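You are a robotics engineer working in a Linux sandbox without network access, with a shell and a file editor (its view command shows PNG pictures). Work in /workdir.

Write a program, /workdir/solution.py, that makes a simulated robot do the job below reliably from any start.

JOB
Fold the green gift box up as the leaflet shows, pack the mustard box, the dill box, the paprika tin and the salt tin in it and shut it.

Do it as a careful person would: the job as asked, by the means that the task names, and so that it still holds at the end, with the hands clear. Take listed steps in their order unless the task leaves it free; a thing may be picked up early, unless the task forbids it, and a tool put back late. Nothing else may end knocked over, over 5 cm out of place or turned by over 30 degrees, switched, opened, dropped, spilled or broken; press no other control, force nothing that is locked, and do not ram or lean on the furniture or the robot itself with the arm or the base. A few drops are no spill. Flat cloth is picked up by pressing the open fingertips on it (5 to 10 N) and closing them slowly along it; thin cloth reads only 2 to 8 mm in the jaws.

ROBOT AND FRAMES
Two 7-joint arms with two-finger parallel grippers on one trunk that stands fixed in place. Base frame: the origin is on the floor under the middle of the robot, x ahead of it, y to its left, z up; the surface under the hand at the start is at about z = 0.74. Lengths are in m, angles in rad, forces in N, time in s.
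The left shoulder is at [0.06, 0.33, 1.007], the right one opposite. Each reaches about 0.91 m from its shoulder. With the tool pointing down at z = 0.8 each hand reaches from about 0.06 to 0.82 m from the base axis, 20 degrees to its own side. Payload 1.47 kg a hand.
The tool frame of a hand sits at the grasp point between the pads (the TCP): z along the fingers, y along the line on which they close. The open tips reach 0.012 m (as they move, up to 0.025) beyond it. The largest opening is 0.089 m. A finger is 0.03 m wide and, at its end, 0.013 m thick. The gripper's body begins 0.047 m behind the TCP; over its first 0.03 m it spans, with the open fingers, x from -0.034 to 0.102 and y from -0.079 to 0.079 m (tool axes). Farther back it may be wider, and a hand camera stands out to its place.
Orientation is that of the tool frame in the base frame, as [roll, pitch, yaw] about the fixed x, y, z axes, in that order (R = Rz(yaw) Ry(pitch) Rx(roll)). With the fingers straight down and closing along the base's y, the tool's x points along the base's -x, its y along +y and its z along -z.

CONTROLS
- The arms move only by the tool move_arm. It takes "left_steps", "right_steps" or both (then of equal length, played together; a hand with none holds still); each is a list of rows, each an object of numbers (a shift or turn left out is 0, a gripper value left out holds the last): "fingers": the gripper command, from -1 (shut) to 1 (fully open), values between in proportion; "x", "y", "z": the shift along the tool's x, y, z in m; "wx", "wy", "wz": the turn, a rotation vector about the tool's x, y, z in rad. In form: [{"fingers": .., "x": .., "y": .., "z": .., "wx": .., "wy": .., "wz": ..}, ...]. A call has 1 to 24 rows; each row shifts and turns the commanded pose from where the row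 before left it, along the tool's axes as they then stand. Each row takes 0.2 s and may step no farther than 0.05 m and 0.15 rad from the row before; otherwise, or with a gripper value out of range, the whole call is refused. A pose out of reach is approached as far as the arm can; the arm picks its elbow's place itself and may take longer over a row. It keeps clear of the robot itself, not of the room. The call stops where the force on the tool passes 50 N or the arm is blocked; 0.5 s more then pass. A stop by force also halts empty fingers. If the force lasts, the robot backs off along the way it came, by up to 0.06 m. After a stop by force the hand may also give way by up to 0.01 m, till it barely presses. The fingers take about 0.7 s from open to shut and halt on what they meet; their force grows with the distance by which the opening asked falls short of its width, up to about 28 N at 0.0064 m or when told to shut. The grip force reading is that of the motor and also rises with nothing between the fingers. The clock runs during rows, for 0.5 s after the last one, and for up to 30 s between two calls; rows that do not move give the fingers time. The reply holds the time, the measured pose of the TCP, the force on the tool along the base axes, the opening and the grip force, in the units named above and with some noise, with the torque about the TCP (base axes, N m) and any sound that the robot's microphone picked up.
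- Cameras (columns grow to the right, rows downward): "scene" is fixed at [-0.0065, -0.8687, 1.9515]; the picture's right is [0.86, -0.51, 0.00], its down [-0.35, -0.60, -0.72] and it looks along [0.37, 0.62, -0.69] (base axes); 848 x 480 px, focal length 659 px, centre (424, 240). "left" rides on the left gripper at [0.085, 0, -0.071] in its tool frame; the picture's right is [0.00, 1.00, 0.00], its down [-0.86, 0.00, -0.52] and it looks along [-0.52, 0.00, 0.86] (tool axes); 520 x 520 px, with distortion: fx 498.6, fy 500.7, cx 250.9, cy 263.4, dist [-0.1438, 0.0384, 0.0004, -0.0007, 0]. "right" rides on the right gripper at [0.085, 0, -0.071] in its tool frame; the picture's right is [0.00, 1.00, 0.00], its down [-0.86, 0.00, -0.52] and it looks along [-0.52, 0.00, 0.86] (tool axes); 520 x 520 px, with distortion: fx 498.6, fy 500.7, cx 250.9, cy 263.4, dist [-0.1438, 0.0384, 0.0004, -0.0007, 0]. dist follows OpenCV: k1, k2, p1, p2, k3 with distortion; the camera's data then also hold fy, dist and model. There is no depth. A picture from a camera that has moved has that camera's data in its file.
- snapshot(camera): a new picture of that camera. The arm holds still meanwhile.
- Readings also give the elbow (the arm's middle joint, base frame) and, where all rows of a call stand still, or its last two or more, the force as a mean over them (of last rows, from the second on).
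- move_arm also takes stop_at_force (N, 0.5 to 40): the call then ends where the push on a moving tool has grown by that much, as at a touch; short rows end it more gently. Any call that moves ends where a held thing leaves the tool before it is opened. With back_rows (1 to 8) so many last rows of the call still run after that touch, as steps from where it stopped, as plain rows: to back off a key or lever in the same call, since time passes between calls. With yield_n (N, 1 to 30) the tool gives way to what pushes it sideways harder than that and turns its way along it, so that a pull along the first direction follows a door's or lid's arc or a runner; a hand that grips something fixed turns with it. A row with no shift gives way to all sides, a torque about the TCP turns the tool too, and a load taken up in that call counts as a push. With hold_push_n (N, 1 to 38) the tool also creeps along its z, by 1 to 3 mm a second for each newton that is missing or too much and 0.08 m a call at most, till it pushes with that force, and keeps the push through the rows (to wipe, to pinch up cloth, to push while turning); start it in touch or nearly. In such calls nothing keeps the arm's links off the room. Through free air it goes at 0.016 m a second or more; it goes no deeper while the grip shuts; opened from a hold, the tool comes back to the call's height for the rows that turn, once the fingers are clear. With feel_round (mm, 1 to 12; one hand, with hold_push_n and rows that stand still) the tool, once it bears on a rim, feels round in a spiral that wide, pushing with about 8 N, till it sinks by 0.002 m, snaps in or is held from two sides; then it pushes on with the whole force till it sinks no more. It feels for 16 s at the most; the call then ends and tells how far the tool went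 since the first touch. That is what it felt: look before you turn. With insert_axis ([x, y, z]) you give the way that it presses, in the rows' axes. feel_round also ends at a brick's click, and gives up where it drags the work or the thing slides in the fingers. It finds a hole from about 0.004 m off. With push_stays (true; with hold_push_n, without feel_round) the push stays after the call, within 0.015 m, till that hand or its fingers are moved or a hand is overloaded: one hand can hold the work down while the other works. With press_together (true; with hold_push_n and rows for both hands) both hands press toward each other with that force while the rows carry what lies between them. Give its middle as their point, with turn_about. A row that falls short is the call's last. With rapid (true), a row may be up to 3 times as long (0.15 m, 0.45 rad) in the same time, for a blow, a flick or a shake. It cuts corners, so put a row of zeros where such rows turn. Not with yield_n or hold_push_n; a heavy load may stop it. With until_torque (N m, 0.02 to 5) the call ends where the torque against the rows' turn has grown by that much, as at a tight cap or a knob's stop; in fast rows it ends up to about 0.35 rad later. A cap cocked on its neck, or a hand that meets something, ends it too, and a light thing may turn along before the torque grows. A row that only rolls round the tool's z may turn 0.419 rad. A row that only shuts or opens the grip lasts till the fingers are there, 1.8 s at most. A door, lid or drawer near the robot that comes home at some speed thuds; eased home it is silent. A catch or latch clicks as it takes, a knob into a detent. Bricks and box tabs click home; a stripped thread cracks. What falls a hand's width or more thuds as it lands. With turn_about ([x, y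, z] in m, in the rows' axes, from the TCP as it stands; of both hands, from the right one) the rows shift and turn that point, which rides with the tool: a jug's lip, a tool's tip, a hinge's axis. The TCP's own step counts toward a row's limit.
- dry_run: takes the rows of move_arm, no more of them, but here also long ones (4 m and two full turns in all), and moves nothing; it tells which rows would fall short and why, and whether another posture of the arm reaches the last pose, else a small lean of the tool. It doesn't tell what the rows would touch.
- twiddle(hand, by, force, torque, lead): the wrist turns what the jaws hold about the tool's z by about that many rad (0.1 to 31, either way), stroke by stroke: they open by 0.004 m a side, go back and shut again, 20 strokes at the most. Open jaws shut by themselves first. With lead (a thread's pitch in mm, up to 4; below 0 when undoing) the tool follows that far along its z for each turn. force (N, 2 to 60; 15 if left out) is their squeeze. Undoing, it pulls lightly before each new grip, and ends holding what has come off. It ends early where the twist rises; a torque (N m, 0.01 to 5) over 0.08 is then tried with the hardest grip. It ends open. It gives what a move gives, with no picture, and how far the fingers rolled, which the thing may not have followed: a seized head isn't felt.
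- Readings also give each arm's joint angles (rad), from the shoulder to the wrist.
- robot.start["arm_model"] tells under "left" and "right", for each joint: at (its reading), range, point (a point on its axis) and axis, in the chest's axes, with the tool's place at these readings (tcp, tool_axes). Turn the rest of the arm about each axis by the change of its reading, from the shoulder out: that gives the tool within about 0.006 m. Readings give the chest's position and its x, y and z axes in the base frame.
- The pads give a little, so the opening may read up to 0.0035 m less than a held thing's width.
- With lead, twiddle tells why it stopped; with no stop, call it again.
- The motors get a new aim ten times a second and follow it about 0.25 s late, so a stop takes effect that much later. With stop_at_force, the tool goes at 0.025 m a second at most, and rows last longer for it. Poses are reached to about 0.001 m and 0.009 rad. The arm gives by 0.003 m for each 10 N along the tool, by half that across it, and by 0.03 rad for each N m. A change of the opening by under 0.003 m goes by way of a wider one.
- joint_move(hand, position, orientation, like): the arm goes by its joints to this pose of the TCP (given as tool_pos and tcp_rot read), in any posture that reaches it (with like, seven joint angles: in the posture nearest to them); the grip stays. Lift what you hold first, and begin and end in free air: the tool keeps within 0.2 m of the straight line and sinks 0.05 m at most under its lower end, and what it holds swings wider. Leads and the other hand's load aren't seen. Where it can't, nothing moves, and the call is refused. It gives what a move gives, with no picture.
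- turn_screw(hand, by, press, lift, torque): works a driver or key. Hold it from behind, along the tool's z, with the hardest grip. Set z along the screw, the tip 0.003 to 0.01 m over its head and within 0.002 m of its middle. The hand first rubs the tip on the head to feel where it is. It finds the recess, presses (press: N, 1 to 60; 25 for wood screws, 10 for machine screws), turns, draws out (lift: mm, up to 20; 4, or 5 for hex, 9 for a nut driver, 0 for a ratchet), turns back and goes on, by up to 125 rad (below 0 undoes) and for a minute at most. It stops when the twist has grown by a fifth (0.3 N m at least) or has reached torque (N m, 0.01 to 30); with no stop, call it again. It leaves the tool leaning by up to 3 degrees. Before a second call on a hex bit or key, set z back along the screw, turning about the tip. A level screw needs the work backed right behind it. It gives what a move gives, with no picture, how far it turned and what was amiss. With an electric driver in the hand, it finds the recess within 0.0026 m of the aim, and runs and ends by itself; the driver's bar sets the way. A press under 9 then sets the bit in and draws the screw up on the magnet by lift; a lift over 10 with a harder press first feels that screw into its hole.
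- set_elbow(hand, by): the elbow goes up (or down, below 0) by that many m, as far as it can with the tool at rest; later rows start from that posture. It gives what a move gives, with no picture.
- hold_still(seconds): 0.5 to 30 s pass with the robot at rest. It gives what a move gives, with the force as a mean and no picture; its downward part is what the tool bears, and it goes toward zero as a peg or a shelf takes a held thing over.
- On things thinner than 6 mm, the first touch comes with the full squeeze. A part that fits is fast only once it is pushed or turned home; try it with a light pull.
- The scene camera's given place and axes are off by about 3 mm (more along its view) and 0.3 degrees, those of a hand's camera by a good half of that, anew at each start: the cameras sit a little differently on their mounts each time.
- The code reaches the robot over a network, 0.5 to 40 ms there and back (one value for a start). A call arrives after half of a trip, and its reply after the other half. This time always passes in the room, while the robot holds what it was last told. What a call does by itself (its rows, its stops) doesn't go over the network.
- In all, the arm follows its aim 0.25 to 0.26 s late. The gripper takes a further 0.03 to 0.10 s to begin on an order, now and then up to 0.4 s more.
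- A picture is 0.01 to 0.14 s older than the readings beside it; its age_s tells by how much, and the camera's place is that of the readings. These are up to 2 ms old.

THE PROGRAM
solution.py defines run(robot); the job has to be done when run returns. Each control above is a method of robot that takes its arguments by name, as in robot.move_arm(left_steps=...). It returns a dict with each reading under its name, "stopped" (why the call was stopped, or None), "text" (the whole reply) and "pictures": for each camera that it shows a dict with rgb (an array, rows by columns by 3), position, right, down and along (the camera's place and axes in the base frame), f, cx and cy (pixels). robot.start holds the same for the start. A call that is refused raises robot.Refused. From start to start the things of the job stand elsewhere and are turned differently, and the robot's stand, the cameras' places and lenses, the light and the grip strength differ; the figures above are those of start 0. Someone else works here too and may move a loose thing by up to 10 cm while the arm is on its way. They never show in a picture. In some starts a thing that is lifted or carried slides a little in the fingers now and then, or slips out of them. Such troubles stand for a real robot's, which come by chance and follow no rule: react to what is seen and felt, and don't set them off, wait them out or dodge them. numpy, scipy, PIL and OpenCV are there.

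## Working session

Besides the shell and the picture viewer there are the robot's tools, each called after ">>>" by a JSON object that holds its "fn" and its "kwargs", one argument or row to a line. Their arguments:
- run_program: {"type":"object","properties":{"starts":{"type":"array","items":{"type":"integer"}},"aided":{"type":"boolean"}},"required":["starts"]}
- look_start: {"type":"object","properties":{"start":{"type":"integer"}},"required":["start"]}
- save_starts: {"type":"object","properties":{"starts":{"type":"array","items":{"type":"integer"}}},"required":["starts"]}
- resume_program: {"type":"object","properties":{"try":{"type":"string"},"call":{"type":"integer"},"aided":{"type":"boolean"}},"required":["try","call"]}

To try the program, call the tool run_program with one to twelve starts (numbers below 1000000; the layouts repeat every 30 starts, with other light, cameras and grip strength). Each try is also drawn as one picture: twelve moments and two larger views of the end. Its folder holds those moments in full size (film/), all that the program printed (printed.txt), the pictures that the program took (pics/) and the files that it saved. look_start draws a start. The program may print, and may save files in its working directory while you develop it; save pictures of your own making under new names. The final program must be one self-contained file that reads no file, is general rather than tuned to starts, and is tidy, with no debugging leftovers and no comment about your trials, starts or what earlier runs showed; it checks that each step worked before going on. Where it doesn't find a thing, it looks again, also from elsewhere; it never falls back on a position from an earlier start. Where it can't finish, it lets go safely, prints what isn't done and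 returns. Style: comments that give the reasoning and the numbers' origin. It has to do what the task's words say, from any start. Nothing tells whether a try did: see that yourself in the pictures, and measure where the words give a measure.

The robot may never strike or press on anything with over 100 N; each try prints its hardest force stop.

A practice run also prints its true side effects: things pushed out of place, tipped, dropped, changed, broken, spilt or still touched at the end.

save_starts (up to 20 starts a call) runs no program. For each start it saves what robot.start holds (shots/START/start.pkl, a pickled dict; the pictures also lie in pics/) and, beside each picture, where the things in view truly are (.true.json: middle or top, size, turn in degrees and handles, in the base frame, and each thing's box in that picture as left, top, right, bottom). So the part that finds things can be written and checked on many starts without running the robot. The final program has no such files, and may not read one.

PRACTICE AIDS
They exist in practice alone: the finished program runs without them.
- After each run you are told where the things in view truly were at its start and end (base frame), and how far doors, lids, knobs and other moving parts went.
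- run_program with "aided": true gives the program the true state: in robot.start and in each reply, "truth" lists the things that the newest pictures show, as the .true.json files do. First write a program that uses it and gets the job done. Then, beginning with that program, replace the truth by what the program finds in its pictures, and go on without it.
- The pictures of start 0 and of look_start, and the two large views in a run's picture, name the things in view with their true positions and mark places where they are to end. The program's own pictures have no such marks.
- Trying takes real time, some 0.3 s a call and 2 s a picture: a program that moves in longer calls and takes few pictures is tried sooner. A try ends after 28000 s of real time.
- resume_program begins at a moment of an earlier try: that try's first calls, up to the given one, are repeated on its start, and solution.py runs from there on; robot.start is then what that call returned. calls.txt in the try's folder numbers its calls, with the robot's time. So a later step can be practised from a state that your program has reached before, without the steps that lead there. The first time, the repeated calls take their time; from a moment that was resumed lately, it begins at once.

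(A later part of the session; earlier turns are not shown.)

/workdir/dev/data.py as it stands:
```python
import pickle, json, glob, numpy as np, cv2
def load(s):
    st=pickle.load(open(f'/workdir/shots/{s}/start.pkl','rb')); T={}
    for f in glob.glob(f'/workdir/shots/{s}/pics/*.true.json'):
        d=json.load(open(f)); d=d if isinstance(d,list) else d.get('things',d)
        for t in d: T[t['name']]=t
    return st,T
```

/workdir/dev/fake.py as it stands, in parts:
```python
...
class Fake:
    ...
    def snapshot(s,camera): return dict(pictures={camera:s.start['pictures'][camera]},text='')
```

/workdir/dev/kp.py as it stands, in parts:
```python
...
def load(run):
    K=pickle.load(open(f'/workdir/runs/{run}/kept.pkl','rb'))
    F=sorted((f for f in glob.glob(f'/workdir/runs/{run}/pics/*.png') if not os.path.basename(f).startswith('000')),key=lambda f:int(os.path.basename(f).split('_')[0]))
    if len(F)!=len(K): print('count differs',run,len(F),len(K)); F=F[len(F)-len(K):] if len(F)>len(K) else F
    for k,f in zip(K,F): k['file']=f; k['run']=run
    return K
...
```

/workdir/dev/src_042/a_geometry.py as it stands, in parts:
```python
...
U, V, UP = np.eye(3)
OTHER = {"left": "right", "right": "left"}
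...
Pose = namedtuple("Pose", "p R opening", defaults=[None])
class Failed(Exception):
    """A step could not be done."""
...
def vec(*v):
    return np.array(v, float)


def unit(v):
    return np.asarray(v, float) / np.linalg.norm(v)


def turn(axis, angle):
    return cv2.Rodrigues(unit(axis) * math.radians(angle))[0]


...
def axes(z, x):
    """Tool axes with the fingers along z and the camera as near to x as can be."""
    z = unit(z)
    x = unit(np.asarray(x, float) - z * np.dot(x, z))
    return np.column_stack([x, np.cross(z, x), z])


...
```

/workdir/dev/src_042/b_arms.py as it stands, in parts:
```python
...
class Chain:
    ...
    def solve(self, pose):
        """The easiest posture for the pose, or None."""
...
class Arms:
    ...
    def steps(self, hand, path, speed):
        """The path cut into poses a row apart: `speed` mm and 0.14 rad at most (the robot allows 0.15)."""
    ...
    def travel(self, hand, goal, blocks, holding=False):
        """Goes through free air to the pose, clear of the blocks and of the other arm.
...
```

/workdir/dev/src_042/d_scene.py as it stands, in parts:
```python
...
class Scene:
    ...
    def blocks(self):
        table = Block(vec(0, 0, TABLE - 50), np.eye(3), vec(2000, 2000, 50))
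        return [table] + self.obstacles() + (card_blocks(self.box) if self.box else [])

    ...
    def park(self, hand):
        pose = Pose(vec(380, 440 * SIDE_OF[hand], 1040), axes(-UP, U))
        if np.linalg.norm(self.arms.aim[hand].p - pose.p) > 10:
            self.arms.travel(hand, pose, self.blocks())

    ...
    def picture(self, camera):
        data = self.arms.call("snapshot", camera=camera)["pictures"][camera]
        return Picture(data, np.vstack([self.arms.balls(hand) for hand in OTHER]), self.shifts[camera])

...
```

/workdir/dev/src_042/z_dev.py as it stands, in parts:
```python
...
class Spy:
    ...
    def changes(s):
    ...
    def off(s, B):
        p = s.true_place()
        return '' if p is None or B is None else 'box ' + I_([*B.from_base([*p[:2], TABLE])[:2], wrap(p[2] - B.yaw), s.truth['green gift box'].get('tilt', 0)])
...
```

```bash
cd /workdir; cat src/z_dev.py | head -140; cat dev/mk.sh dev/res.sh dev/sum.sh; grep -n "leant on\|forearm\|upper arm" runs/03[4-9]*/log.txt runs/04*/log.txt | cut -c1-260
```

```text
import os, time, sys, pickle
np.set_printoptions(precision=1, suppress=True, linewidth=170)
START = int(os.getcwd().split('start')[-1]) if 'start' in os.getcwd() else -1
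SUBSTITUTE = False
def log(*a):
    with open('log.txt', 'a') as f: f.write(' '.join(map(str, a)) + '\n')
NAMES = {'front wall': 'front', 'back wall': 'back', 'lid': 'lid', 'tuck flap': 'tuck'}
for s_, n_ in ((-1, 'left'), (1, 'right')):
    for a_, b_ in (('front ear', 'front ear'), ('back ear', 'back ear'), ('lid wing', 'wing'), ('outer wall', 'outer'), ('wall top', 'strip'), ('inner wall', 'inner')):
        NAMES[n_ + ' ' + a_] = (b_, s_)
SHORT = {v: ''.join(w[0] for w in k.split()) for k, v in NAMES.items()}
TRUE_NAME = {v: k for k, v in NAMES.items()}
I_ = lambda v: ','.join('%d' % round(float(x)) for x in v)
class Spy:
    """passes calls on, collects truth"""
    def __init__(s, robot):
        s.r = robot; s.start = dict(robot.start); s.Refused = robot.Refused; s.truth = {}; s.n = 0; s.seen = {}; s.lines = set(); s.kept = []
        for k, v in FIXED.items(): s.start.setdefault(k, v)
        s.take(robot.start); s.scene = None; s.places = {}
    def take(s, r):
        s.fresh = []
        for t in r.get('truth', []):
            n = t['name'].replace('green gift box ', ''); s.truth[n] = t; s.fresh.append(n)
        for line in r.get('text', '').split('\n'):
            if not re.match(r'(t|chest \w+|(left|right)_(tool_pos|tcp_rot|ft_force|wrist_torque|opening|gripper_force|joint angles|elbow|mean force)):', line) and line.strip():
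                key = re.sub(r'[-\d.]+', '', line)
                if key not in s.lines or 'heard' in line or 'reach' in line:
                    s.lines.add(key); log('   TEXT', line[:160])
        if r.get('stopped') and 'as was asked' not in r['stopped']: log('   STOP', r['stopped'][:100])
        return r
    def changes(s):
        T = s.truth; out = []
        for n in T:
            if 'now' in T[n] and n in NAMES and abs(T[n]['now'] - s.seen.get(n, 0)) >= 0.9:
                s.seen[n] = T[n]['now']; out.append('%s=%.0f' % (SHORT[NAMES[n]], s.seen[n]))
            if n in SPICES and 'centre' in T[n]:
                p = 1000 * np.array(T[n]['centre'])
                if np.abs(p - s.places.setdefault(n, p)).max() > 2.5:
                    s.places[n] = p; out.append('%s@%s/%.0f' % (n[0], I_(s.scene.box.from_base(p)), T[n].get('tilt', 0)))
        return ' '.join(out)
    def true_place(s):
        b = s.truth.get('green gift box')
        return None if not b else vec(1000 * b['centre'][0], 1000 * b['centre'][1], b['yaw'])
    def off(s, B):
        p = s.true_place()
        return '' if p is None or B is None else 'box ' + I_([*B.from_base([*p[:2], TABLE])[:2], wrap(p[2] - B.yaw), s.truth['green gift box'].get('tilt', 0)])
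    def __getattr__(s, name):
        def f(**kw):
            s.n += 1
            r = s.take(getattr(s.r, name)(**kw))
            chain, fr = [], sys._getframe(1)
            while fr:
                chain.append(fr); fr = fr.f_back
            names = [c.f_code.co_name for c in chain]
            via = [n for n in names if n not in ('call', 'send', 'f', 'survey_', 'carry_out', 'carry_out_', 'run', 'run_', 'done_', 'act_', '<module>')][:3]
            line = next((c.f_lineno for c in chain if c.f_code.co_name in ('act', 'slide_box')), 0)
            B = s.scene.box if s.scene and s.scene.box else Box(0, 0, 0)
            if name == 'snapshot':
                log('%d snap %s %s' % (s.n, kw['camera'], '<'.join(via[1:])), s.changes())
            else:
                h = 'left' if 'left_steps' in kw else 'right' if 'right_steps' in kw else s.hand
                s.hand = h
                R = Rotation.from_euler('xyz', r[h + '_tcp_rot']).as_matrix(); o = 1000 * r[h + '_opening']
                tip = 1000 * np.array(r[h + '_tool_pos']) + R[:, 2] * tip_length(min(o, 89))
                log('%d t%.0f %s:%d %s' % (s.n, r['t'], '<'.join(via[:2]), line, h[0]), I_(B.from_base(tip)), 'F', I_(np.array(r[h + '_ft_force']) @ B.R), 'o%.0f' % o,
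                    'H%.0f' % r[OTHER[h] + '_ft_force'][2], s.off(B), s.changes())
            return r
        return f
    hand = "left"; step = None
def state_of(scene):
    B = scene.box
    return dict(box=B and (B.x, B.y, B.yaw, dict(B.folds)), edge=scene.edge, tray=scene.tray, spices=dict(scene.spices), shifts=dict(scene.shifts), busy=set(scene.busy))
_init, _picture, _survey, _carry_out, _run, _find_blank, _find_tray, _best_place = Scene.__init__, Scene.picture, Scene.survey, carry_out, run, Scene.find_blank, Scene.find_tray, best_place
def init_(s, robot):
    _init(s, robot); robot.scene = s
Scene.__init__ = init_
def picture_(s, camera):
    spy = s.arms.robot; p = _picture(s, camera); names = []; fr = sys._getframe(1)
    while fr: names.append(fr.f_code.co_name); fr = fr.f_back
    spy.kept.append(dict(n=spy.n, camera=camera, balls=np.vstack([s.arms.balls(h) for h in OTHER]), state=state_of(s), truth=dict(spy.truth), fresh=list(spy.fresh), via=names[:6], step=getattr(spy, 'step', None)))
    pickle.dump(spy.kept, open('kept.pkl', 'wb'))
    return p
Scene.picture = picture_
def survey_(s, hand, creases=(), *a, **k):
    spy = s.arms.robot; t = time.process_time(); before = s.box; failure = None
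    try: p = _survey(s, hand, creases, *a, **k)
    except Failed as e:
        if not (SUBSTITUTE and spy.truth): raise
        failure = e; p = s.picture(hand)
    spy.kept[-1]['creases'] = list(creases); spy.kept[-1]['result'] = state_of(s)['box']
    if s.box.folds.get('back', 0) > 60: creases = list(dict.fromkeys([*creases, 'lid']))
    true = {c: spy.truth[TRUE_NAME[c]]['now'] for c in creases if TRUE_NAME[c] in spy.fresh}
    log('SURVEY', I_([s.box.x, s.box.y, s.box.yaw]), spy.off(s.box), ' '.join('%s=%.0f(%s)' % (SHORT[c], s.box.folds.get(c, 0), '%.0f' % true[c] if c in true else '?') for c in creases), 'cpu%.1f' % (time.process_time() - t))
    if spy.truth:
        place = spy.true_place(); wrong = {c: a for c, a in true.items() if abs(a - s.box.folds.get(c, 0)) > 15}
        if failure or wrong or np.linalg.norm(place[:2] - (s.box.x, s.box.y)) > 6:
            log('VISION-ERR', failure, wrong)
            if SUBSTITUTE: s.box = before.at(place[0], place[1], before.yaw + wrap(place[2] - before.yaw)).folded(true)
    return p
Scene.survey = survey_
def find_blank_(s):
    _find_blank(s); log('BLANK', I_([s.box.x, s.box.y, s.box.yaw]), s.arms.robot.off(s.box), 'edge', s.edge, s.shifts['left'], s.shifts['right'], 'cpu%.0f' % time.process_time())
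Scene.find_blank = find_blank_
def find_tray_(s):
    _find_tray(s); T = s.arms.robot.truth
    log('TRAY', s.tray, *(n[0] + ' ' + (I_(p[:2] - 1000 * np.array(T[n]['centre'][:2])) if n in T else I_(p)) for n, p in s.spices.items()), 'cpu%.0f' % time.process_time())
Scene.find_tray = find_tray_
def best_place(scene, steps):
    t = time.process_time(); b = _best_place(scene, steps); log('PLACE', I_([b.x, b.y, b.yaw]), 'cpu%.1f' % (time.process_time() - t)); return b
def carry_out(scene, steps):
    spy = scene.arms.robot; spy.step = steps[0].name
    log('STEP', steps[0].name, 'call', spy.n, 'cpu%.0f' % time.process_time())
    spy.__dict__.setdefault('states', {})[spy.n] = dict(state_of(scene), left=len(steps), holding=dict(scene.arms.holding)); pickle.dump(spy.states, open('states.pkl', 'wb'))
    return _carry_out(scene, steps)
def failed_init(s, m):
    Exception.__init__(s, m)
    if 'come out' not in m: log('FAILED', m)
Failed.__init__ = failed_init
def run(robot):
    spy = Spy(robot)
    try: (experiment if 'experiment' in globals() else _run)(spy)
    finally: log('END cpu%.0f' % time.process_time())
_pdone0 = Pack.done
def pdone0_(s):
    r = _pdone0(s); T = s.arms.robot.truth.get(s.spice_name); p = s.arms.robot.true_place()
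    if T and p is not None:
        q = s.box.at(*p).from_base(1000 * np.array(T['centre']))
        if not r or np.abs(q - s.slot - (0, 2, -9)).max() > 5: log('PACKED', s.spice_name, r, s.in_box, I_([*q, wrap(T.get('yaw', 0) - s.box.yaw - 90), T.get('tilt', 0)]))
    elif not r: log('PACKED', s.spice_name, r, s.in_box)
    return r
Pack.done = pdone0_
#!/bin/bash
# mk.sh [experiment.py ...] : dev build
cd /workdir; cat src/[a-h]_*.py src/y_fixed.py src/z_dev.py "$@" > solution.py; python -c "import ast;ast.parse(open('solution.py').read())"; date +%T
#!/bin/bash
# res.sh RUN : one block per start: failures, retries, stops
cd /workdir/runs
for d in $1_start*; do echo "== ${d#*start}: $(cat $d/printed.txt | tail -2 | cut -c1-100 | tr '\n' ' ')"
awk '/^STEP/{st=substr($2,1,5)"-"substr($3,1,2)substr($4,1,3)substr($5,1,3)} /^(FAILED|VISION|SABOT|PACKED)/||/STOP.*(limit|blocked|reach)/{s=$0; sub(/^ +/,"",s); gsub(/stopped in |the force on the tool passed its |\(the readings.*|; the commanded.*/,"",s); print "   "st": "substr(s,1,110)}' $d/log.txt; done
#!/bin/bash
# sum.sh RUN START : the outline of a try's log
grep -E "^(STEP|PACKED|SABOT|PLACE|SURVEY|FAILED|END|BLANK|TRAY|VISION)|STOP|heard" /workdir/runs/$1_start$2/log.txt | grep -v "held thing" | cut -c1-${3:-125} | sed 's/ cpu[0-9.]*$//; s/^SURVEY [-0-9,]* box/S/; s/^STEP /# /; s/VISION-ERR/VERR/; s/   TEXT heard://; s/the box is not to be seen.*should have/UNSEEN/; s/   STOP stopped in//' | awk '/^#/{printf "\n%s",$0; next} {printf " | %s",$0}'; echo
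runs/042_start19/log.txt:103:   TEXT the left forearm leant on something, up to 53 N
runs/042_start19/log.txt:106:   TEXT stopped in row 4 (left hand): the arm was blocked (forearm on something outside); the commanded pose is now the measured one
runs/042_start19/log.txt:107:   STOP stopped in row 4 (left hand): the arm was blocked (forearm on something outside); the commanded pose
runs/042_start19/log.txt:109:FAILED the left hand was stopped in row 4 (left hand): the arm was blocked (forearm on something outside); the commanded pose is now the measured one
```

```bash
cd /workdir; grep -n "^ *8[5-9] \|^ *9[0-2] " runs/042_start19/log.txt | cut -c1-400; ls runs/042_start19 runs/042_start19/film; sed -n 86,92p runs/042_start19/calls.txt | cut -c1-300
```

```text
99:85 t191 push<find_edge:1275 l -1,300,0 F 0,6,0 o46 H23 box 2,1,0,0 
100:86 t192 push<push:1275 l -1,300,10 F 0,5,0 o46 H21 box 2,1,0,0 bw=2 l=2
101:87 t194 push<push:1275 l 4,300,3 F 0,4,0 o46 H23 box 2,1,0,0 
102:88 t196 push<push:1275 l 2,281,16 F 1,1,0 o46 H23 box 2,1,0,0 bw=6 l=5 tf=1
108:89 t198 move<get_under:1275 l 3,275,23 F 0,0,-1 o46 H23 box 2,1,0,0 bw=7 l=6
110:90 t199 move<grip:0 l 3,278,26 F -1,1,-1 o71 H23 box 2,1,0,0 
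111:91 t200 move<withdraw:0 l 0,352,92 F 0,-1,0 o71 H22 box 2,1,0,0 bw=0 l=-0
112:92 t202 move<withdraw:0 r -3,-38,96 F -1,1,-1 o0 H0 box 2,1,0,0 
runs/042_start19:
calls.txt
film
film.png
kept.pkl
log.txt
pics
printed.txt
solution.py
states.pkl

runs/042_start19/film:
00_0s.png
01_24s.png
02_76s.png
03_102s.png
04_128s.png
05_186s.png
06_236s.png
07_333s.png
08_421s.png
09_521s.png
10_743s.png
11_813s.png
86 192.3 s move_arm
87 194.0 s move_arm
88 195.7 s move_arm
89 197.9 s move_arm
90 198.8 s move_arm
91 200.1 s move_arm
92 201.6 s move_arm
```

```bash
cd /workdir; sed -n 84,135p runs/042_start19/log.txt | cut -c1-200; python - <<'EOF'
from PIL import Image
im=Image.open('runs/042_start19/film/05_186s.png'); print(im.size)
EOF
```

```text
72 t167 move<withdraw:1867 l 0,-57,100 F 1,0,0 o45 H-1 box -1,1,0,0 
73 t170 move<travel:1868 l -28,108,346 F 0,-1,0 o88 H0 box -1,1,0,0 
74 snap left picture_<look_at 
SURVEY 476,140,0 box 2,1,0,0  cpu0.2
75 t172 move<travel:1273 l -98,300,288 F 0,-1,0 o88 H0 box 2,1,0,0 
76 t176 move<travel:1273 r -1,-13,56 F -1,-1,0 o0 H-0 box 2,1,0,0 
77 snap right picture_<reach 
78 t178 move<reach:1273 r 0,9,12 F 0,0,0 o0 H-0 box 2,1,0,0 
79 t180 push<hold_down:1273 r 0,7,9 F -2,-1,23 o0 H1 box 2,1,0,0 fw=89
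80 t184 move<travel:1274 l -1,305,62 F 0,0,0 o46 H23 box 2,1,0,0 
81 t185 move<reach:1274 l 0,305,12 F 0,1,0 o46 H21 box 2,1,0,0 
82 t186 move<find_edge:1275 l 1,305,5 F 0,0,-1 o46 H24 box 2,1,0,0 
   TEXT stopped in row 4 (left hand): the force on the tool changed by as much as was asked; the commanded pose now lies on the row's line, as far along as the tool got
83 t187 touch<find_edge:1275 l -1,305,0 F -1,1,0 o46 H22 box 2,1,0,0 
84 t189 push<find_edge:1275 l 0,300,0 F 0,4,0 o46 H23 box 2,1,0,0 
85 t191 push<find_edge:1275 l -1,300,0 F 0,6,0 o46 H23 box 2,1,0,0 
86 t192 push<push:1275 l -1,300,10 F 0,5,0 o46 H21 box 2,1,0,0 bw=2 l=2
87 t194 push<push:1275 l 4,300,3 F 0,4,0 o46 H23 box 2,1,0,0 
88 t196 push<push:1275 l 2,281,16 F 1,1,0 o46 H23 box 2,1,0,0 bw=6 l=5 tf=1
   TEXT the left forearm leant on something, up to 53 N
   TEXT hardest press of base, trunk or arm so far: 53 N
   TEXT stops so far: 1
   TEXT stopped in row 4 (left hand): the arm was blocked (forearm on something outside); the commanded pose is now the measured one
   STOP stopped in row 4 (left hand): the arm was blocked (forearm on something outside); the commanded pose
89 t198 move<get_under:1275 l 3,275,23 F 0,0,-1 o46 H23 box 2,1,0,0 bw=7 l=6
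FAILED the left hand was stopped in row 4 (left hand): the arm was blocked (forearm on something outside); the commanded pose is now the measured one
90 t199 move<grip:0 l 3,278,26 F -1,1,-1 o71 H23 box 2,1,0,0 
91 t200 move<withdraw:0 l 0,352,92 F 0,-1,0 o71 H22 box 2,1,0,0 bw=0 l=-0
92 t202 move<withdraw:0 r -3,-38,96 F -1,1,-1 o0 H0 box 2,1,0,0 
93 t205 move<travel:0 r -93,-581,274 F 0,1,0 o0 H0 box 2,1,0,0 rlw=1
94 t210 move<travel:0 l -29,104,337 F 0,-1,1 o89 H0 box 2,1,0,0 
95 snap left picture_<look_at 
SURVEY 477,140,0 box 1,1,0,0 bw=0(0) cpu0.3
96 t212 move<travel:1273 l -98,299,287 F -1,0,0 o89 H-0 box 1,1,0,0 
97 t216 move<travel:1273 r -3,-12,55 F 0,0,0 o0 H-0 box 1,1,0,0 
98 snap right picture_<reach 
99 t217 move<reach:1273 r 0,9,10 F 0,-1,0 o0 H-1 box 1,1,0,0 
100 t220 push<hold_down:1273 r -1,9,9 F 0,0,22 o0 H-1 box 1,1,0,0 
101 t223 move<travel:1274 l 1,305,62 F 0,0,0 o45 H23 box 1,1,0,0 
102 t224 move<reach:1274 l 0,305,12 F -1,-1,0 o45 H22 box 1,1,0,0 
103 t224 move<find_edge:1275 l 1,304,6 F 0,0,0 o45 H22 box 1,1,0,0 
104 t226 touch<find_edge:1275 l 1,305,0 F 0,0,0 o45 H21 box 1,1,0,0 
105 t228 push<find_edge:1275 l 1,300,0 F 1,4,0 o45 H22 box 1,1,0,0 
106 t229 push<find_edge:1275 l 1,300,0 F 0,5,1 o45 H22 box 1,0,0,0 
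107 t231 push<push:1275 l -1,299,10 F 0,6,1 o45 H22 box 1,0,0,0 bw=2 l=3
108 t233 push<push:1275 l 5,300,3 F 2,4,0 o46 H23 box 1,0,0,0 
109 t234 push<push:1275 l 4,278,16 F 0,0,0 o45 H23 box 1,0,0,0 bw=6 l=6
110 t236 move<get_under:1275 l 0,262,18 F 0,2,0 o46 H23 box 1,0,0,0 bw=7 tf=2
111 t241 move<act:1276 l 0,52,184 F 0,1,0 o46 H23 box 1,0,0,0 bw=87 l=10
112 t244 move<act:1277 l 1,272,147 F -1,0,0 o46 H22 box 1,0,0,0 bw=38 l=1 tf=1
113 t245 move<withdraw:1280 r -3,-36,97 F -1,0,-1 o0 H0 box 1,-1,0,0 
114 t249 move<travel:0 r -93,-579,278 F -1,0,0 o0 H-0 box 1,-1,0,0 
(640, 400)
```

View /workdir/runs/042_start19/film/05_186s.png

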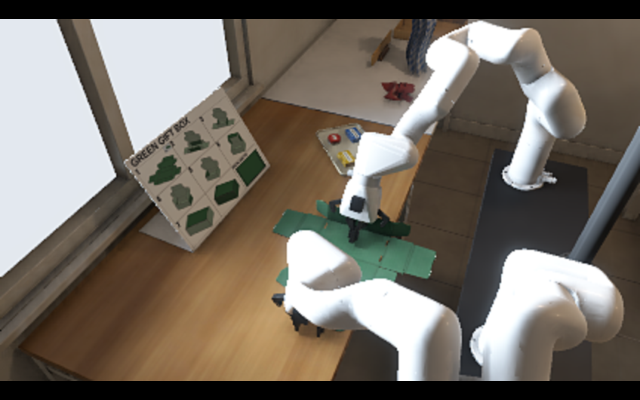

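```bash
cd /workdir; ls runs/042_start19/pics | head -8; cat dev/plan.py | head -70; cat dev/fake.py | head -60
```

```text
000_left.json
000_left.png
000_right.json
000_right.png
000_scene.json
000_scene.png
001_left.json
001_left.png
# runs the whole job on a kinematic stand-in (no vision, no physics): reach, collisions, number of carries
import sys,glob,json,time; sys.path.insert(0,'/workdir/dev')
import numpy as np
from fake import Fake
import v0
from data import load
import os
SMOKE=os.environ.get('SMOKE')
if SMOKE: os.makedirs('/tmp/smoke',exist_ok=True); os.chdir('/tmp/smoke'); os.system('rm -f /tmp/smoke/*')
def test(start,move=None,verbose=False):
    S={}
    for f in ['/workdir/solution.py'] if SMOKE else sorted(glob.glob('/workdir/src/[a-h]_*.py')): exec(compile(open(f).read(),f,'exec'),S)
    st,T=load(start); b,_=v0.true_box(T); f=Fake(S,start); f.hands=5
    Scene,Arms,Box=S['Scene'],S['Arms'],S['Box']; out=[]
    sp={n:np.array([1000*T[n]['centre'][0],1000*T[n]['centre'][1],T[n]['yaw']]) for n in S['SPICES']}
    if move is not None: b=Box(b.x+move[0],b.y+move[1],b.yaw)
    if not SMOKE: Scene.picture=lambda s,c: type('P',(),{'middle':lambda s,z:np.zeros(3)})()
    S['box_moved']=lambda *a: False
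    S['search_box']=lambda *a: Box(b.x,b.y,b.yaw)
    S['calibrated']=lambda p,c,box:(box,{})
    S['table_edge']=lambda p: json.load(open('/workdir/dev/edges.json'))[str(start)]
    S['measure_box']=lambda p,box,c: box
    names={id(v):k for k,v in S['SPICES'].items()}
    def search_spice(p,spice,*a):
        c=sys._getframe(1)
        if c.f_code.co_name=='done':
            k=c.f_locals['self']; return np.r_[k.box.to_base(k.slot)[:2],k.box.yaw+90]
        return sp[names[id(spice)]]
    S['search_spice']=search_spice
    S['search_tray']=lambda p,m: np.r_[m,sp['dill box'][2]-3]
    g=Arms.grip
    def grip(s,h,o):
        g(s,h,o); c=sys._getframe(1); s.clicks+=1
        return c.f_locals['self'].spice.width if c.f_code.co_name=='take' else 3
    Arms.grip=grip
    op=Arms.opening; Arms.opening=lambda s,h: 7 if sys._getframe(1).f_code.co_name=='fold_wing' else op(s,h)
    le=S['RaiseFront'].lift_edge
    def lift(s,*a):
        fo=Arms.force; Arms.force=lambda s_,h: -20*a[0].inwards*(sys._getframe(1).f_code.co_name=='lift_edge'); le(s,*a); Arms.force=fo
    S['RaiseFront'].lift_edge=lift
    Arms.touch_=Arms.touch; Arms.touch=lambda s,*a: s.touch_(*a) or True
    bp=S['best_place']
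    def best_place(scene,steps):
        t=time.time(); r=bp(scene,steps); out.append('%s@%.0f,%.0f,%.0f[%.0fs]'%(type(steps[0]).__name__[:6]+('%+d'%steps[0].side),r.x-scene.edge,r.y,r.yaw,time.time()-t)); return r
    S['best_place']=best_place
    pl=S['RaiseFront'].plan
    def plan(s,*a):
        t=time.time(); r=pl(s,*a); bx=s.box
        if r is None: out.append('no(%.0f,%.0f,%.0f)%s'%(bx.x,bx.y,bx.yaw,a)); return r
        z=-r[3].R[:,2]@s.box.R; tip=s.box.from_base(r[3].p+r[3].R[:,2]*24.5)
        out.append('%s a%.0f>%.0f c%d H(%.0f,%.0f) az%.0f l%.0f c%d[%.0fs]'%('lr'[r[0]>0],r[1].crease[0],r[2].crease[0],r[1].camera,tip[0],tip[1],np.degrees(np.arctan2(z[1],z[0])),np.degrees(np.arccos(z[2])),np.sign(r[3].R[:,0]@(z*[1,1,0]@s.box.R.T)),time.time()-t)); return r
    S['RaiseFront'].plan=plan
    pp=S['Pack'].plan
    def pplan(s,*a):
        t=time.time(); r=pp(s,*a); out.append('%s%s[%.0fs]'%(s.spice_name[0],r and r[1],time.time()-t)); return r
    S['Pack'].plan=pplan
    sa=S['ShutLid'].act
    def sact(s): out.append('shut%d'%s.along); sa(s); s.felt_shut=True
    S['ShutLid'].act=sact
    F=S['Failed']
    def init(s,m): Exception.__init__(s,m); ('come out' in m) or out.append('!!'+m)
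    if not SMOKE: F.__init__=init
    S['print']=lambda m: out.append('' if 'folded, packed' in m else m[:90])
    t=time.time(); S['run'](f)
    print(start,'t%.0f cpu%.0f'%(f.r['t'],time.time()-t),' '.join(out),flush=True)
if __name__=='__main__':
    for a in sys.argv[1:]: test(int(a))
# kinematic stand-in for the robot: checks reach and row limits offline
import pickle, numpy as np, cv2, json, glob, os, sys
from scipy.spatial.transform import Rotation as Rot
class Fake:
    class Refused(Exception): pass
    def __init__(s, S, start):
        s.S=S; s.start=pickle.load(open(f'/workdir/shots/{start}/start.pkl','rb')); s.r={k:v for k,v in s.start.items() if k not in('pictures',)}
        T={}
        for f in glob.glob(f'/workdir/shots/{start}/pics/*.true.json'):
            d=json.load(open(f)); d=d if isinstance(d,list) else d.get('things',d)
            for t in d: T[t['name']]=t
        s.T=T
        if os.environ.get('AIDED'): s.start['truth']=list(T.values())
        s.ch={h:S['Chain'](s.start['arm_model'][h],s.start['chest position'],s.start['chest axes']) for h in('left','right')}
        s.trace=[]; s.hook=None; s.hands=float(os.environ.get("HANDS",12))
    def move_arm(s,left_steps=None,right_steps=None,**kw):
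        for h,rows in(('left',left_steps),('right',right_steps)):
            if not rows: continue
            assert len(rows)<=24
            p=np.array(s.r[h+'_tool_pos']);R=Rot.from_euler('xyz',s.r[h+'_tcp_rot']).as_matrix();q=np.array(s.r[h+'_joint angles'])
            for r in rows:
                d=np.array([r.get(k,0) for k in'xyz']);w=np.array([r.get('w'+k,0) for k in'xyz'])
                assert np.linalg.norm(d)<=0.05 and np.linalg.norm(w)<=0.15,(d,w)
                p=p+R@d;R=R@cv2.Rodrigues(w)[0]
                q1=s.ch[h].near(s.S['Pose'](p*1000,R),q)
                if q1 is None: print('  UNREACHABLE',h,p.round(3),q.round(2))
                else:
                    if np.abs(q1-q).max()>1.15: print('  jump',h,p.round(3),(q1-q).round(2))
                    q=q1
                if 'fingers' in r: s.r[h+'_opening']=(r['fingers']+1)*0.0445
                s.r['t']+=0.2
                o='left' if h=='right' else 'right'
                g=s.S['gap_between'](s.ch[h].balls(q,s.r[h+'_opening']*1000),s.ch[o].balls(np.array(s.r[o+'_joint angles']),s.r[o+'_opening']*1000))
                if g<s.hands: print('  HANDS',h,'t%.0f'%s.r['t'],p.round(3),'gap %.0f'%g)
                if abs(q[6])>2.85: print('  J7',h,'t%.0f'%s.r['t'],q.round(2))
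                if s.hook: s.hook(h,p*1000,R,s.r[h+'_opening']*1000,q)
            s.r[h+'_tool_pos']=p;s.r[h+'_tcp_rot']=Rot.from_matrix(R).as_euler('xyz');s.r[h+'_joint angles']=q
            s.r[h+'_ft_force']=[0,0,0.]
            if kw.get('hold_push_n',0)>=20: s.r[h+'_ft_force']=[0,0,kw['hold_push_n']]
        s.r['t']+=0.5
        return dict(s.r,stopped=None,text='')
    def hold_still(s,seconds): s.r['t']+=seconds; return dict(s.r,stopped=None,text='')
    def snapshot(s,camera): return dict(pictures={camera:s.start['pictures'][camera]},text='')
```

View /workdir/shots/19/pics/000_scene.png

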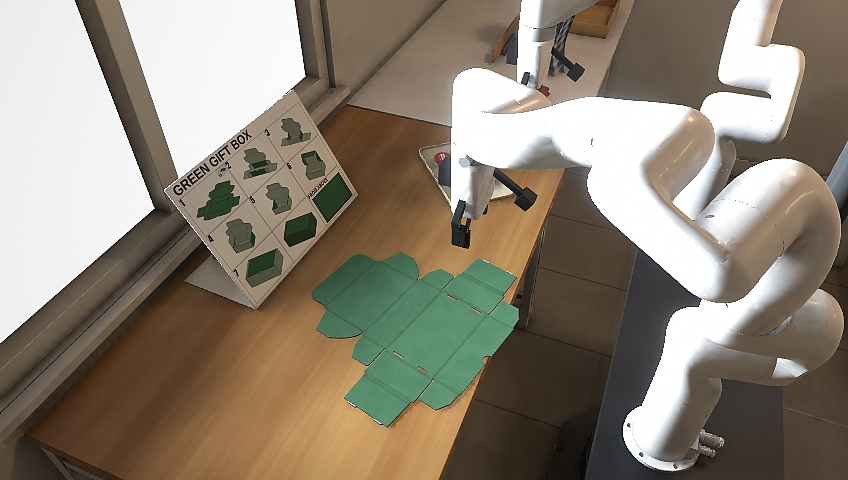

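```bash
cd /workdir; cat > solution.py <<'EOF'
from PIL import Image
def run(robot):
    s = robot.start
    print({k: v for k, v in s.items() if k.startswith('left') or k in ('stopped',)})
    r = robot.snapshot(camera='scene')
EOF
```

```text
(no output)
```

>>> {"fn": "resume_program", "kwargs": {
  "try": "042_start19",
  "call": 89
}}

```text
start 19: the program ran to its end; ended at 196 s after 1 calls; force stops 0; side effects: gift box is still touched; gift box flap is still touched; picture: runs/043_start19/film.png
truly, at the start (base frame, m): green gift box middle [0.498, 0.256, 0.741], turned -104.0 degrees; mustard box middle [0.616, -0.198, 0.753], turned -45.0 degrees; green gift box inside top [0.502, 0.255, 0.743], turned -104.0 degrees; dill box middle [0.639, -0.338, 0.753], turned -45.0 degrees; paprika tin middle [0.696, -0.288, 0.753], turned -54.0 degrees; salt tin middle [0.559, -0.249, 0.753], turned -54.0 degrees; green gift box right outer wall middle [0.467, 0.131, 0.741], turned to -0.0 degrees (shut 90.0, open 0.0); green gift box right front ear middle [0.386, 0.161, 0.741], turned to -0.0 degrees (shut 90.0, open 0.0); green gift box front wall middle [0.414, 0.277, 0.741], turned to 0.0 degrees (shut 90.0, open 0.0); green gift box right wall top middle [0.458, 0.098, 0.741], turned to 0.0 degrees (shut 90.0, open 0.0); green gift box right back ear middle [0.552, 0.119, 0.741], turned to 0.0 degrees (shut 90.0, open 0.0); green gift box back wall middle [0.583, 0.235, 0.741], turned to -0.0 degrees (shut 90.0, open 0.0); green gift box right inner wall middle [0.45, 0.066, 0.741], turned to 0.0 degrees (shut 90.0, open 0.0); seasoning tray middle [0.628, -0.268, 0.746], turned -48.0 degrees; green gift box left outer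 wall middle [0.53, 0.381, 0.741], turned to -0.0 degrees (shut 90.0, open 0.0); green gift box left front ear middle [0.444, 0.393, 0.741], turned to -0.0 degrees (shut 90.0, open 0.0)
truly, at the end (base frame, m): green gift box middle [0.478, 0.14, 0.741], turned 0.0 degrees; mustard box middle [0.616, -0.198, 0.753], turned -45.0 degrees; green gift box inside top [0.478, 0.144, 0.743], turned 0.0 degrees; dill box middle [0.639, -0.338, 0.753], turned -45.0 degrees; paprika tin middle [0.696, -0.288, 0.753], turned -54.0 degrees; green gift box tuck flap middle [0.478, 0.389, 0.782], turned to 2.0 degrees (shut 90.0, open 0.0); green gift box front wall middle [0.478, 0.082, 0.772], turned to 88.6 degrees (shut 90.0, open 0.0); green gift box back wall middle [0.478, 0.227, 0.745], turned to 7.3 degrees (shut 90.0, open 0.0); green gift box lid middle [0.478, 0.31, 0.762], turned to 6.2 degrees (shut 90.0, open 0.0); green gift box left outer wall middle [0.349, 0.14, 0.742], turned to 0.2 degrees (shut 90.0, open 0.0); green gift box left front ear middle [0.36, 0.072, 0.77], turned to -25.4 degrees (shut 90.0, open 0.0); green gift box right outer wall middle [0.607, 0.14, 0.742], turned to 0.2 degrees (shut 90.0, open 0.0); green gift box right front ear middle [0.595, 0.072, 0.77], turned to -25.4 degrees (shut 90.0, open 0.0); green gift box left back ear middle [0.358, 0.225, 0.745], turned to 0.1 degrees (shut 90.0, open 0.0); green gift box right back ear middle [0.598, 0.225, 0.745], turned to 0.2 degrees (shut 90.0, open 0.0); green gift box right lid wing middle [0.587, 0.311, 0.762], turned to 0.2 degrees (shut 90.0, open 0.0)
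truly, parts that move: green gift box right outer wall turns from 90 (shut) to 0 (open) degrees: -0 at the start, -0 to 0.3 on the way, 0.2 at the end; green gift box right front ear turns from 90 (shut) to 0 (open) degrees: -0 at the start, -50.2 to -0 on the way, -25.4 at the end; green gift box front wall turns from 90 (shut) to 0 (open) degrees: 0 at the start, 0 to 152.2 on the way, 88.6 at the end; green gift box right wall top turns from 90 (shut) to 0 (open) degrees: 0 at the start, 0 to 0 on the way, 0 at the end; green gift box right back ear turns from 90 (shut) to 0 (open) degrees: 0 at the start, 0 to 0.2 on the way, 0.2 at the end; green gift box back wall turns from 90 (shut) to 0 (open) degrees: -0 at the start, -0 to 7.3 on the way, 7.3 at the end; green gift box right inner wall turns from 90 (shut) to 0 (open) degrees: 0 at the start, 0 to 0 on the way, -0 at the end; green gift box left outer wall turns from 90 (shut) to 0 (open) degrees: -0 at the start, -0 to 0.3 on the way, 0.2 at the end
{'stopped': 'stopped in row 4 (left hand): the arm was blocked (forearm on something outside); the commanded pose is now the measured one', 'left_tool_pos': [0.4824, 0.4278, 0.7778], 'left_tcp_rot': [-3.119, -0.914, -1.586], 'left_ft_force': [0.5, 0.5, 0.3], 'left_wrist_torque': [-0.03, 0.03, 0.0], 'left_opening': 0.0458, 'left_gripper_force': 0.2, 'left_joint angles': [1.421, -1.456, -1.827, 1.99, -0.604, 1.192, -1.658], 'left_elbow': [0.0677, 0.6267, 1.0272], "left joints allow a turn about the tool's z of": [1.571, -5.585]}
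```

```bash
cd /workdir; python -c "
import json;d=json.load(open('shots/19/pics/000_scene.json'));print(d)"; cat > dev/x_room.py <<'EOF'
def experiment(spy):
    scene = Scene(spy); a = scene.arms
    for hand, s in (('left', 1), ('right', -1)):
        for p, tgt in (((400, 250*s, 1150), (200, 900*s, 900)), ((450, 300*s, 1150), (600, 1000*s, 800))):
            d = unit(vec(*tgt) - vec(*p))
            R = axes(d, UP) @ turn(V, 31.2)
            try:
                a.travel(hand, Pose(vec(*p), R, 89), scene.blocks())
                scene.picture(hand)
            except Failed as f: print(f)
        scene.park(hand)
EOF
dev/mk.sh dev/x_room.py
```

```text
{'position': [0.2237, 0.9991, 1.7126], 'right': [-0.9244, -0.3815, 0.0], 'down': [-0.2569, 0.6224, -0.7394], 'along': [0.2821, -0.6834, -0.6733], 'f': 619.8, 'cx': 424.0, 'cy': 240.0, 'age_s': 0.023}
22:59:32
```

>>> {"fn": "run_program", "kwargs": {
  "starts": [19]
}}

```text
start 19: the program ran to its end; ended at 39 s after 15 calls; force stops 0; side effects: none; picture: runs/044_start19/film.png
truly, at the start (base frame, m): green gift box middle [0.498, 0.256, 0.741], turned -104.0 degrees; mustard box middle [0.616, -0.198, 0.753], turned -45.0 degrees; green gift box inside top [0.502, 0.255, 0.743], turned -104.0 degrees; dill box middle [0.639, -0.338, 0.753], turned -45.0 degrees; paprika tin middle [0.696, -0.288, 0.753], turned -54.0 degrees; salt tin middle [0.559, -0.249, 0.753], turned -54.0 degrees; green gift box right outer wall middle [0.467, 0.131, 0.741], turned to -0.0 degrees (shut 90.0, open 0.0); green gift box right front ear middle [0.386, 0.161, 0.741], turned to -0.0 degrees (shut 90.0, open 0.0); green gift box front wall middle [0.414, 0.277, 0.741], turned to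 0.0 degrees (shut 90.0, open 0.0); green gift box right wall top middle [0.458, 0.098, 0.741], turned to 0.0 degrees (shut 90.0, open 0.0); green gift box right back ear middle [0.552, 0.119, 0.741], turned to 0.0 degrees (shut 90.0, open 0.0); green gift box back wall middle [0.583, 0.235, 0.741], turned to -0.0 degrees (shut 90.0, open 0.0); green gift box right inner wall middle [0.45, 0.066, 0.741], turned to 0.0 degrees (shut 90.0, open 0.0); seasoning tray middle [0.628, -0.268, 0.746], turned -48.0 degrees; green gift box left outer wall middle [0.53, 0.381, 0.741], turned to -0.0 degrees (shut 90.0, open 0.0); green gift box left front ear middle [0.444, 0.393, 0.741], turned to -0.0 degrees (shut 90.0, open 0.0)
truly, at the end (base frame, m): green gift box middle [0.498, 0.256, 0.741], turned -104.0 degrees; green gift box inside top [0.502, 0.255, 0.743], turned -104.0 degrees; paprika tin middle [0.696, -0.288, 0.753], turned -54.0 degrees; green gift box left front ear middle [0.444, 0.393, 0.741], turned to -0.0 degrees (shut 90.0, open 0.0); green gift box left wall top middle [0.538, 0.414, 0.741], turned to 0.0 degrees (shut 90.0, open 0.0); green gift box left outer wall middle [0.53, 0.381, 0.741], turned to -0.0 degrees (shut 90.0, open 0.0); green gift box left inner wall middle [0.546, 0.446, 0.741], turned to 0.0 degrees (shut 90.0, open 0.0); green gift box front wall middle [0.414, 0.277, 0.741], turned to 0.0 degrees (shut 90.0, open 0.0); green gift box left back ear middle [0.61, 0.351, 0.741], turned to 0.0 degrees (shut 90.0, open 0.0); green gift box right front ear middle [0.386, 0.161, 0.741], turned to -0.0 degrees (shut 90.0, open 0.0); green gift box back wall middle [0.583, 0.235, 0.741], turned to -0.0 degrees (shut 90.0, open 0.0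); red napkin middle [0.566, -0.696, 0.762]; seasoning tray middle [0.628, -0.268, 0.746], turned -48.0 degrees; green gift box right outer wall middle [0.467, 0.131, 0.741], turned to -0.0 degrees (shut 90.0, open 0.0); green gift box left lid wing middle [0.693, 0.32, 0.741], turned to 0.0 degrees (shut 90.0, open 0.0)
truly, parts that move: green gift box right outer wall turns from 90 (shut) to 0 (open) degrees: -0 at the start, -0 to -0 on the way, -0 at the end; green gift box right front ear turns from 90 (shut) to 0 (open) degrees: -0 at the start, -0 to -0 on the way, -0 at the end; green gift box front wall turns from 90 (shut) to 0 (open) degrees: 0 at the start, 0 to 0 on the way, 0 at the end; green gift box right wall top turns from 90 (shut) to 0 (open) degrees: 0 at the start, 0 to 0 on the way, 0 at the end; green gift box right back ear turns from 90 (shut) to 0 (open) degrees: 0 at the start, 0 to 0 on the way, 0 at the end; green gift box back wall turns from 90 (shut) to 0 (open) degrees: -0 at the start, -0 to -0 on the way, -0 at the end; green gift box right inner wall turns from 90 (shut) to 0 (open) degrees: 0 at the start, 0 to 0 on the way, 0 at the end; green gift box left outer wall turns from 90 (shut) to 0 (open) degrees: -0 at the start, -0 to -0 on the way, -0 at the end
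```

```bash
cd /workdir; cat runs/044_start19/printed.txt; ls runs/044_start19/pics/*.png; python - <<'EOF'
from PIL import Image
import glob
fs=[f for f in sorted(glob.glob('runs/044_start19/pics/*.png')) if '000_' not in f]
W=Image.new('RGB',(400*len(fs),400))
for i,f in enumerate(fs): W.paste(Image.open(f).resize((400,400)),(400*i,0))
W.save('dev/m.png')
EOF
```

```text
runs/044_start19/pics/000_left.png
runs/044_start19/pics/000_right.png
runs/044_start19/pics/000_scene.png
runs/044_start19/pics/006_left.png
runs/044_start19/pics/008_left.png
runs/044_start19/pics/016_right.png
runs/044_start19/pics/018_right.png
```

View /workdir/dev/m.png

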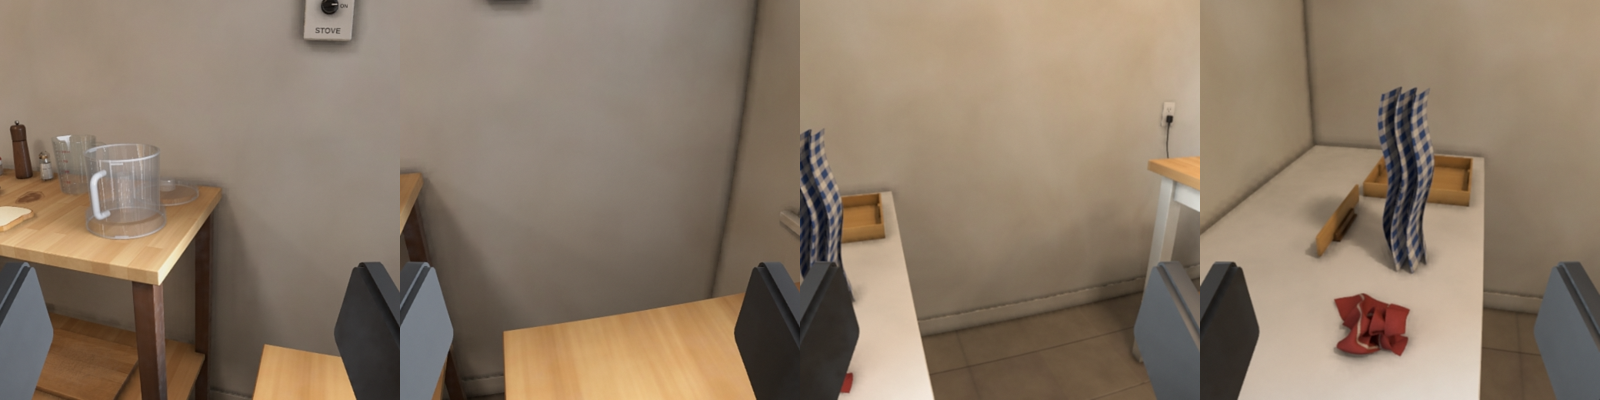

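```bash
cd /workdir; cat > /tmp/tri.py <<'EOF'
import json,numpy as np,cv2,glob
def ray(f,px):
    d=json.load(open(f)); K=np.array([[d['f'],0,d['cx']],[0,d.get('fy',d['f']),d['cy']],[0,0,1]])
    u=cv2.undistortPoints(np.array([[px]],float)*1.3,K,np.array(d['dist']))[0,0]
    r=np.array(d['right'])*u[0]+np.array(d['down'])*u[1]+np.array(d['along'])
    return np.array(d['position']),r/np.linalg.norm(r)
a=ray('runs/044_start19/pics/006_left.json',(220,189)); b=ray('runs/044_start19/pics/008_left.json',(22,175))
A=sum(np.eye(3)-np.outer(r,r) for p,r in(a,b)); B=sum((np.eye(3)-np.outer(r,r))@p for p,r in(a,b)); print(np.linalg.solve(A,B))
for z in (0.85,0.9,0.95):
  for px in ((220,189),(160,270),(0,246)):
    p,r=ray('runs/044_start19/pics/006_left.json',px); print(z,(p+r*(z-p[2])/r[2]).round(2),end=' ')
  print()
p,r=ray('runs/044_start19/pics/006_left.json',(264,345)); print((p+r*(.74-p[2])/r[2]).round(2))
for s in range(30):
    T={}
    for f in glob.glob(f'shots/{s}/pics/*.true.json'):
        d=json.load(open(f)); d=d if isinstance(d,list) else d.get('things',d)
        for t in d: T[t['name']]=t
    o=[(n,np.round(t.get('centre',t.get('top')),2).tolist()) for n,t in T.items() if not any(k in n for k in('gift box','mustard','dill','paprika','salt tin','seasoning'))]
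    print(s,json.load(open(f'shots/{s}/pics/000_scene.json'))['position'],o)
EOF
python /tmp/tri.py | cut -c1-330
```

```text
[0.19451264 1.18722856 0.8683594 ]
0.85 [0.18 1.24 0.85] 0.85 [0.18 0.75 0.85] 0.85 [-0.19  0.73  0.85] 
0.9 [0.21 1.1  0.9 ] 0.9 [0.21 0.67 0.9 ] 0.9 [-0.11  0.66  0.9 ] 
0.95 [0.25 0.95 0.95] 0.95 [0.25 0.59 0.95] 0.95 [-0.02  0.58  0.95] 
[0.39 0.73 0.74]
0 [-0.0065, -0.8687, 1.9515] [('red napkin', [0.57, -0.65, 0.76])]
1 [0.2651, 0.3873, 2.1397] []
2 [0.4842, 0.3344, 1.7243] []
3 [0.328, 0.1803, 1.7747] []
4 [0.2486, -0.0854, 1.8001] []
5 [0.4856, -0.0308, 1.8287] []
6 [0.3566, 0.1127, 2.0024] [('red napkin', [0.62, -0.65, 0.76])]
7 [0.4584, 0.3688, 1.7604] []
8 [0.4273, 0.1307, 1.7659] []
9 [0.3523, 0.4798, 2.0193] []
10 [0.4971, 0.227, 1.7686] []
11 [0.2862, 0.366, 2.0863] []
12 [0.3409, -0.0179, 1.7305] []
13 [0.1895, 0.8345, 1.3682] []
14 [0.4963, 0.2634, 1.7748] []
15 [0.4977, -0.147, 1.7481] []
16 [0.3384, -0.1657, 1.7754] []
17 [0.4745, 0.1943, 1.7688] []
18 [0.5145, 0.0936, 1.8016] []
19 [0.2237, 0.9991, 1.7126] []
20 [0.4766, -0.0545, 1.7665] []
21 [0.1155, -0.7004, 1.6884] []
22 [0.4991, -0.2569, 1.743] []
23 [0.3664, 0.2958, 1.904] []
24 [0.0958, -0.5778, 1.9202] []
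25 [0.4886, 0.4009, 1.7754] []
26 [0.3322, -0.1052, 1.8215] []
27 [0.4805, 0.349, 1.7787] []
28 [0.44, -0.0067, 1.811] []
29 [0.3342, -0.0389, 1.7518] []
```

```bash
cd /workdir; python - <<'EOF'
s=open('src/z_dev.py').read()
s=s.replace("""'H%.0f' % r[OTHER[h] + '_ft_force'][2], s.off(B), s.changes())""","""'H%.0f' % r[OTHER[h] + '_ft_force'][2], s.off(B), s.changes())
                with open('elbows.txt', 'a') as f_: f_.write(repr((s.n, s.step, '<'.join(via[:2]), h, *([list(map(float, r[g + k])) for k in ('_elbow', '_joint angles', '_tool_pos', '_tcp_rot')] for g in (h, OTHER[h])))) + '\\n')""")
open('src/z_dev.py','w').write(s)
EOF
cat > dev/x_short.py <<'EOF'
_co = carry_out
def carry_out(scene, steps):
    if isinstance(steps[0], FoldEars): raise Failed('enough')
    return _co(scene, steps)
EOF
dev/mk.sh dev/x_short.py
```

```text
23:13:21
```

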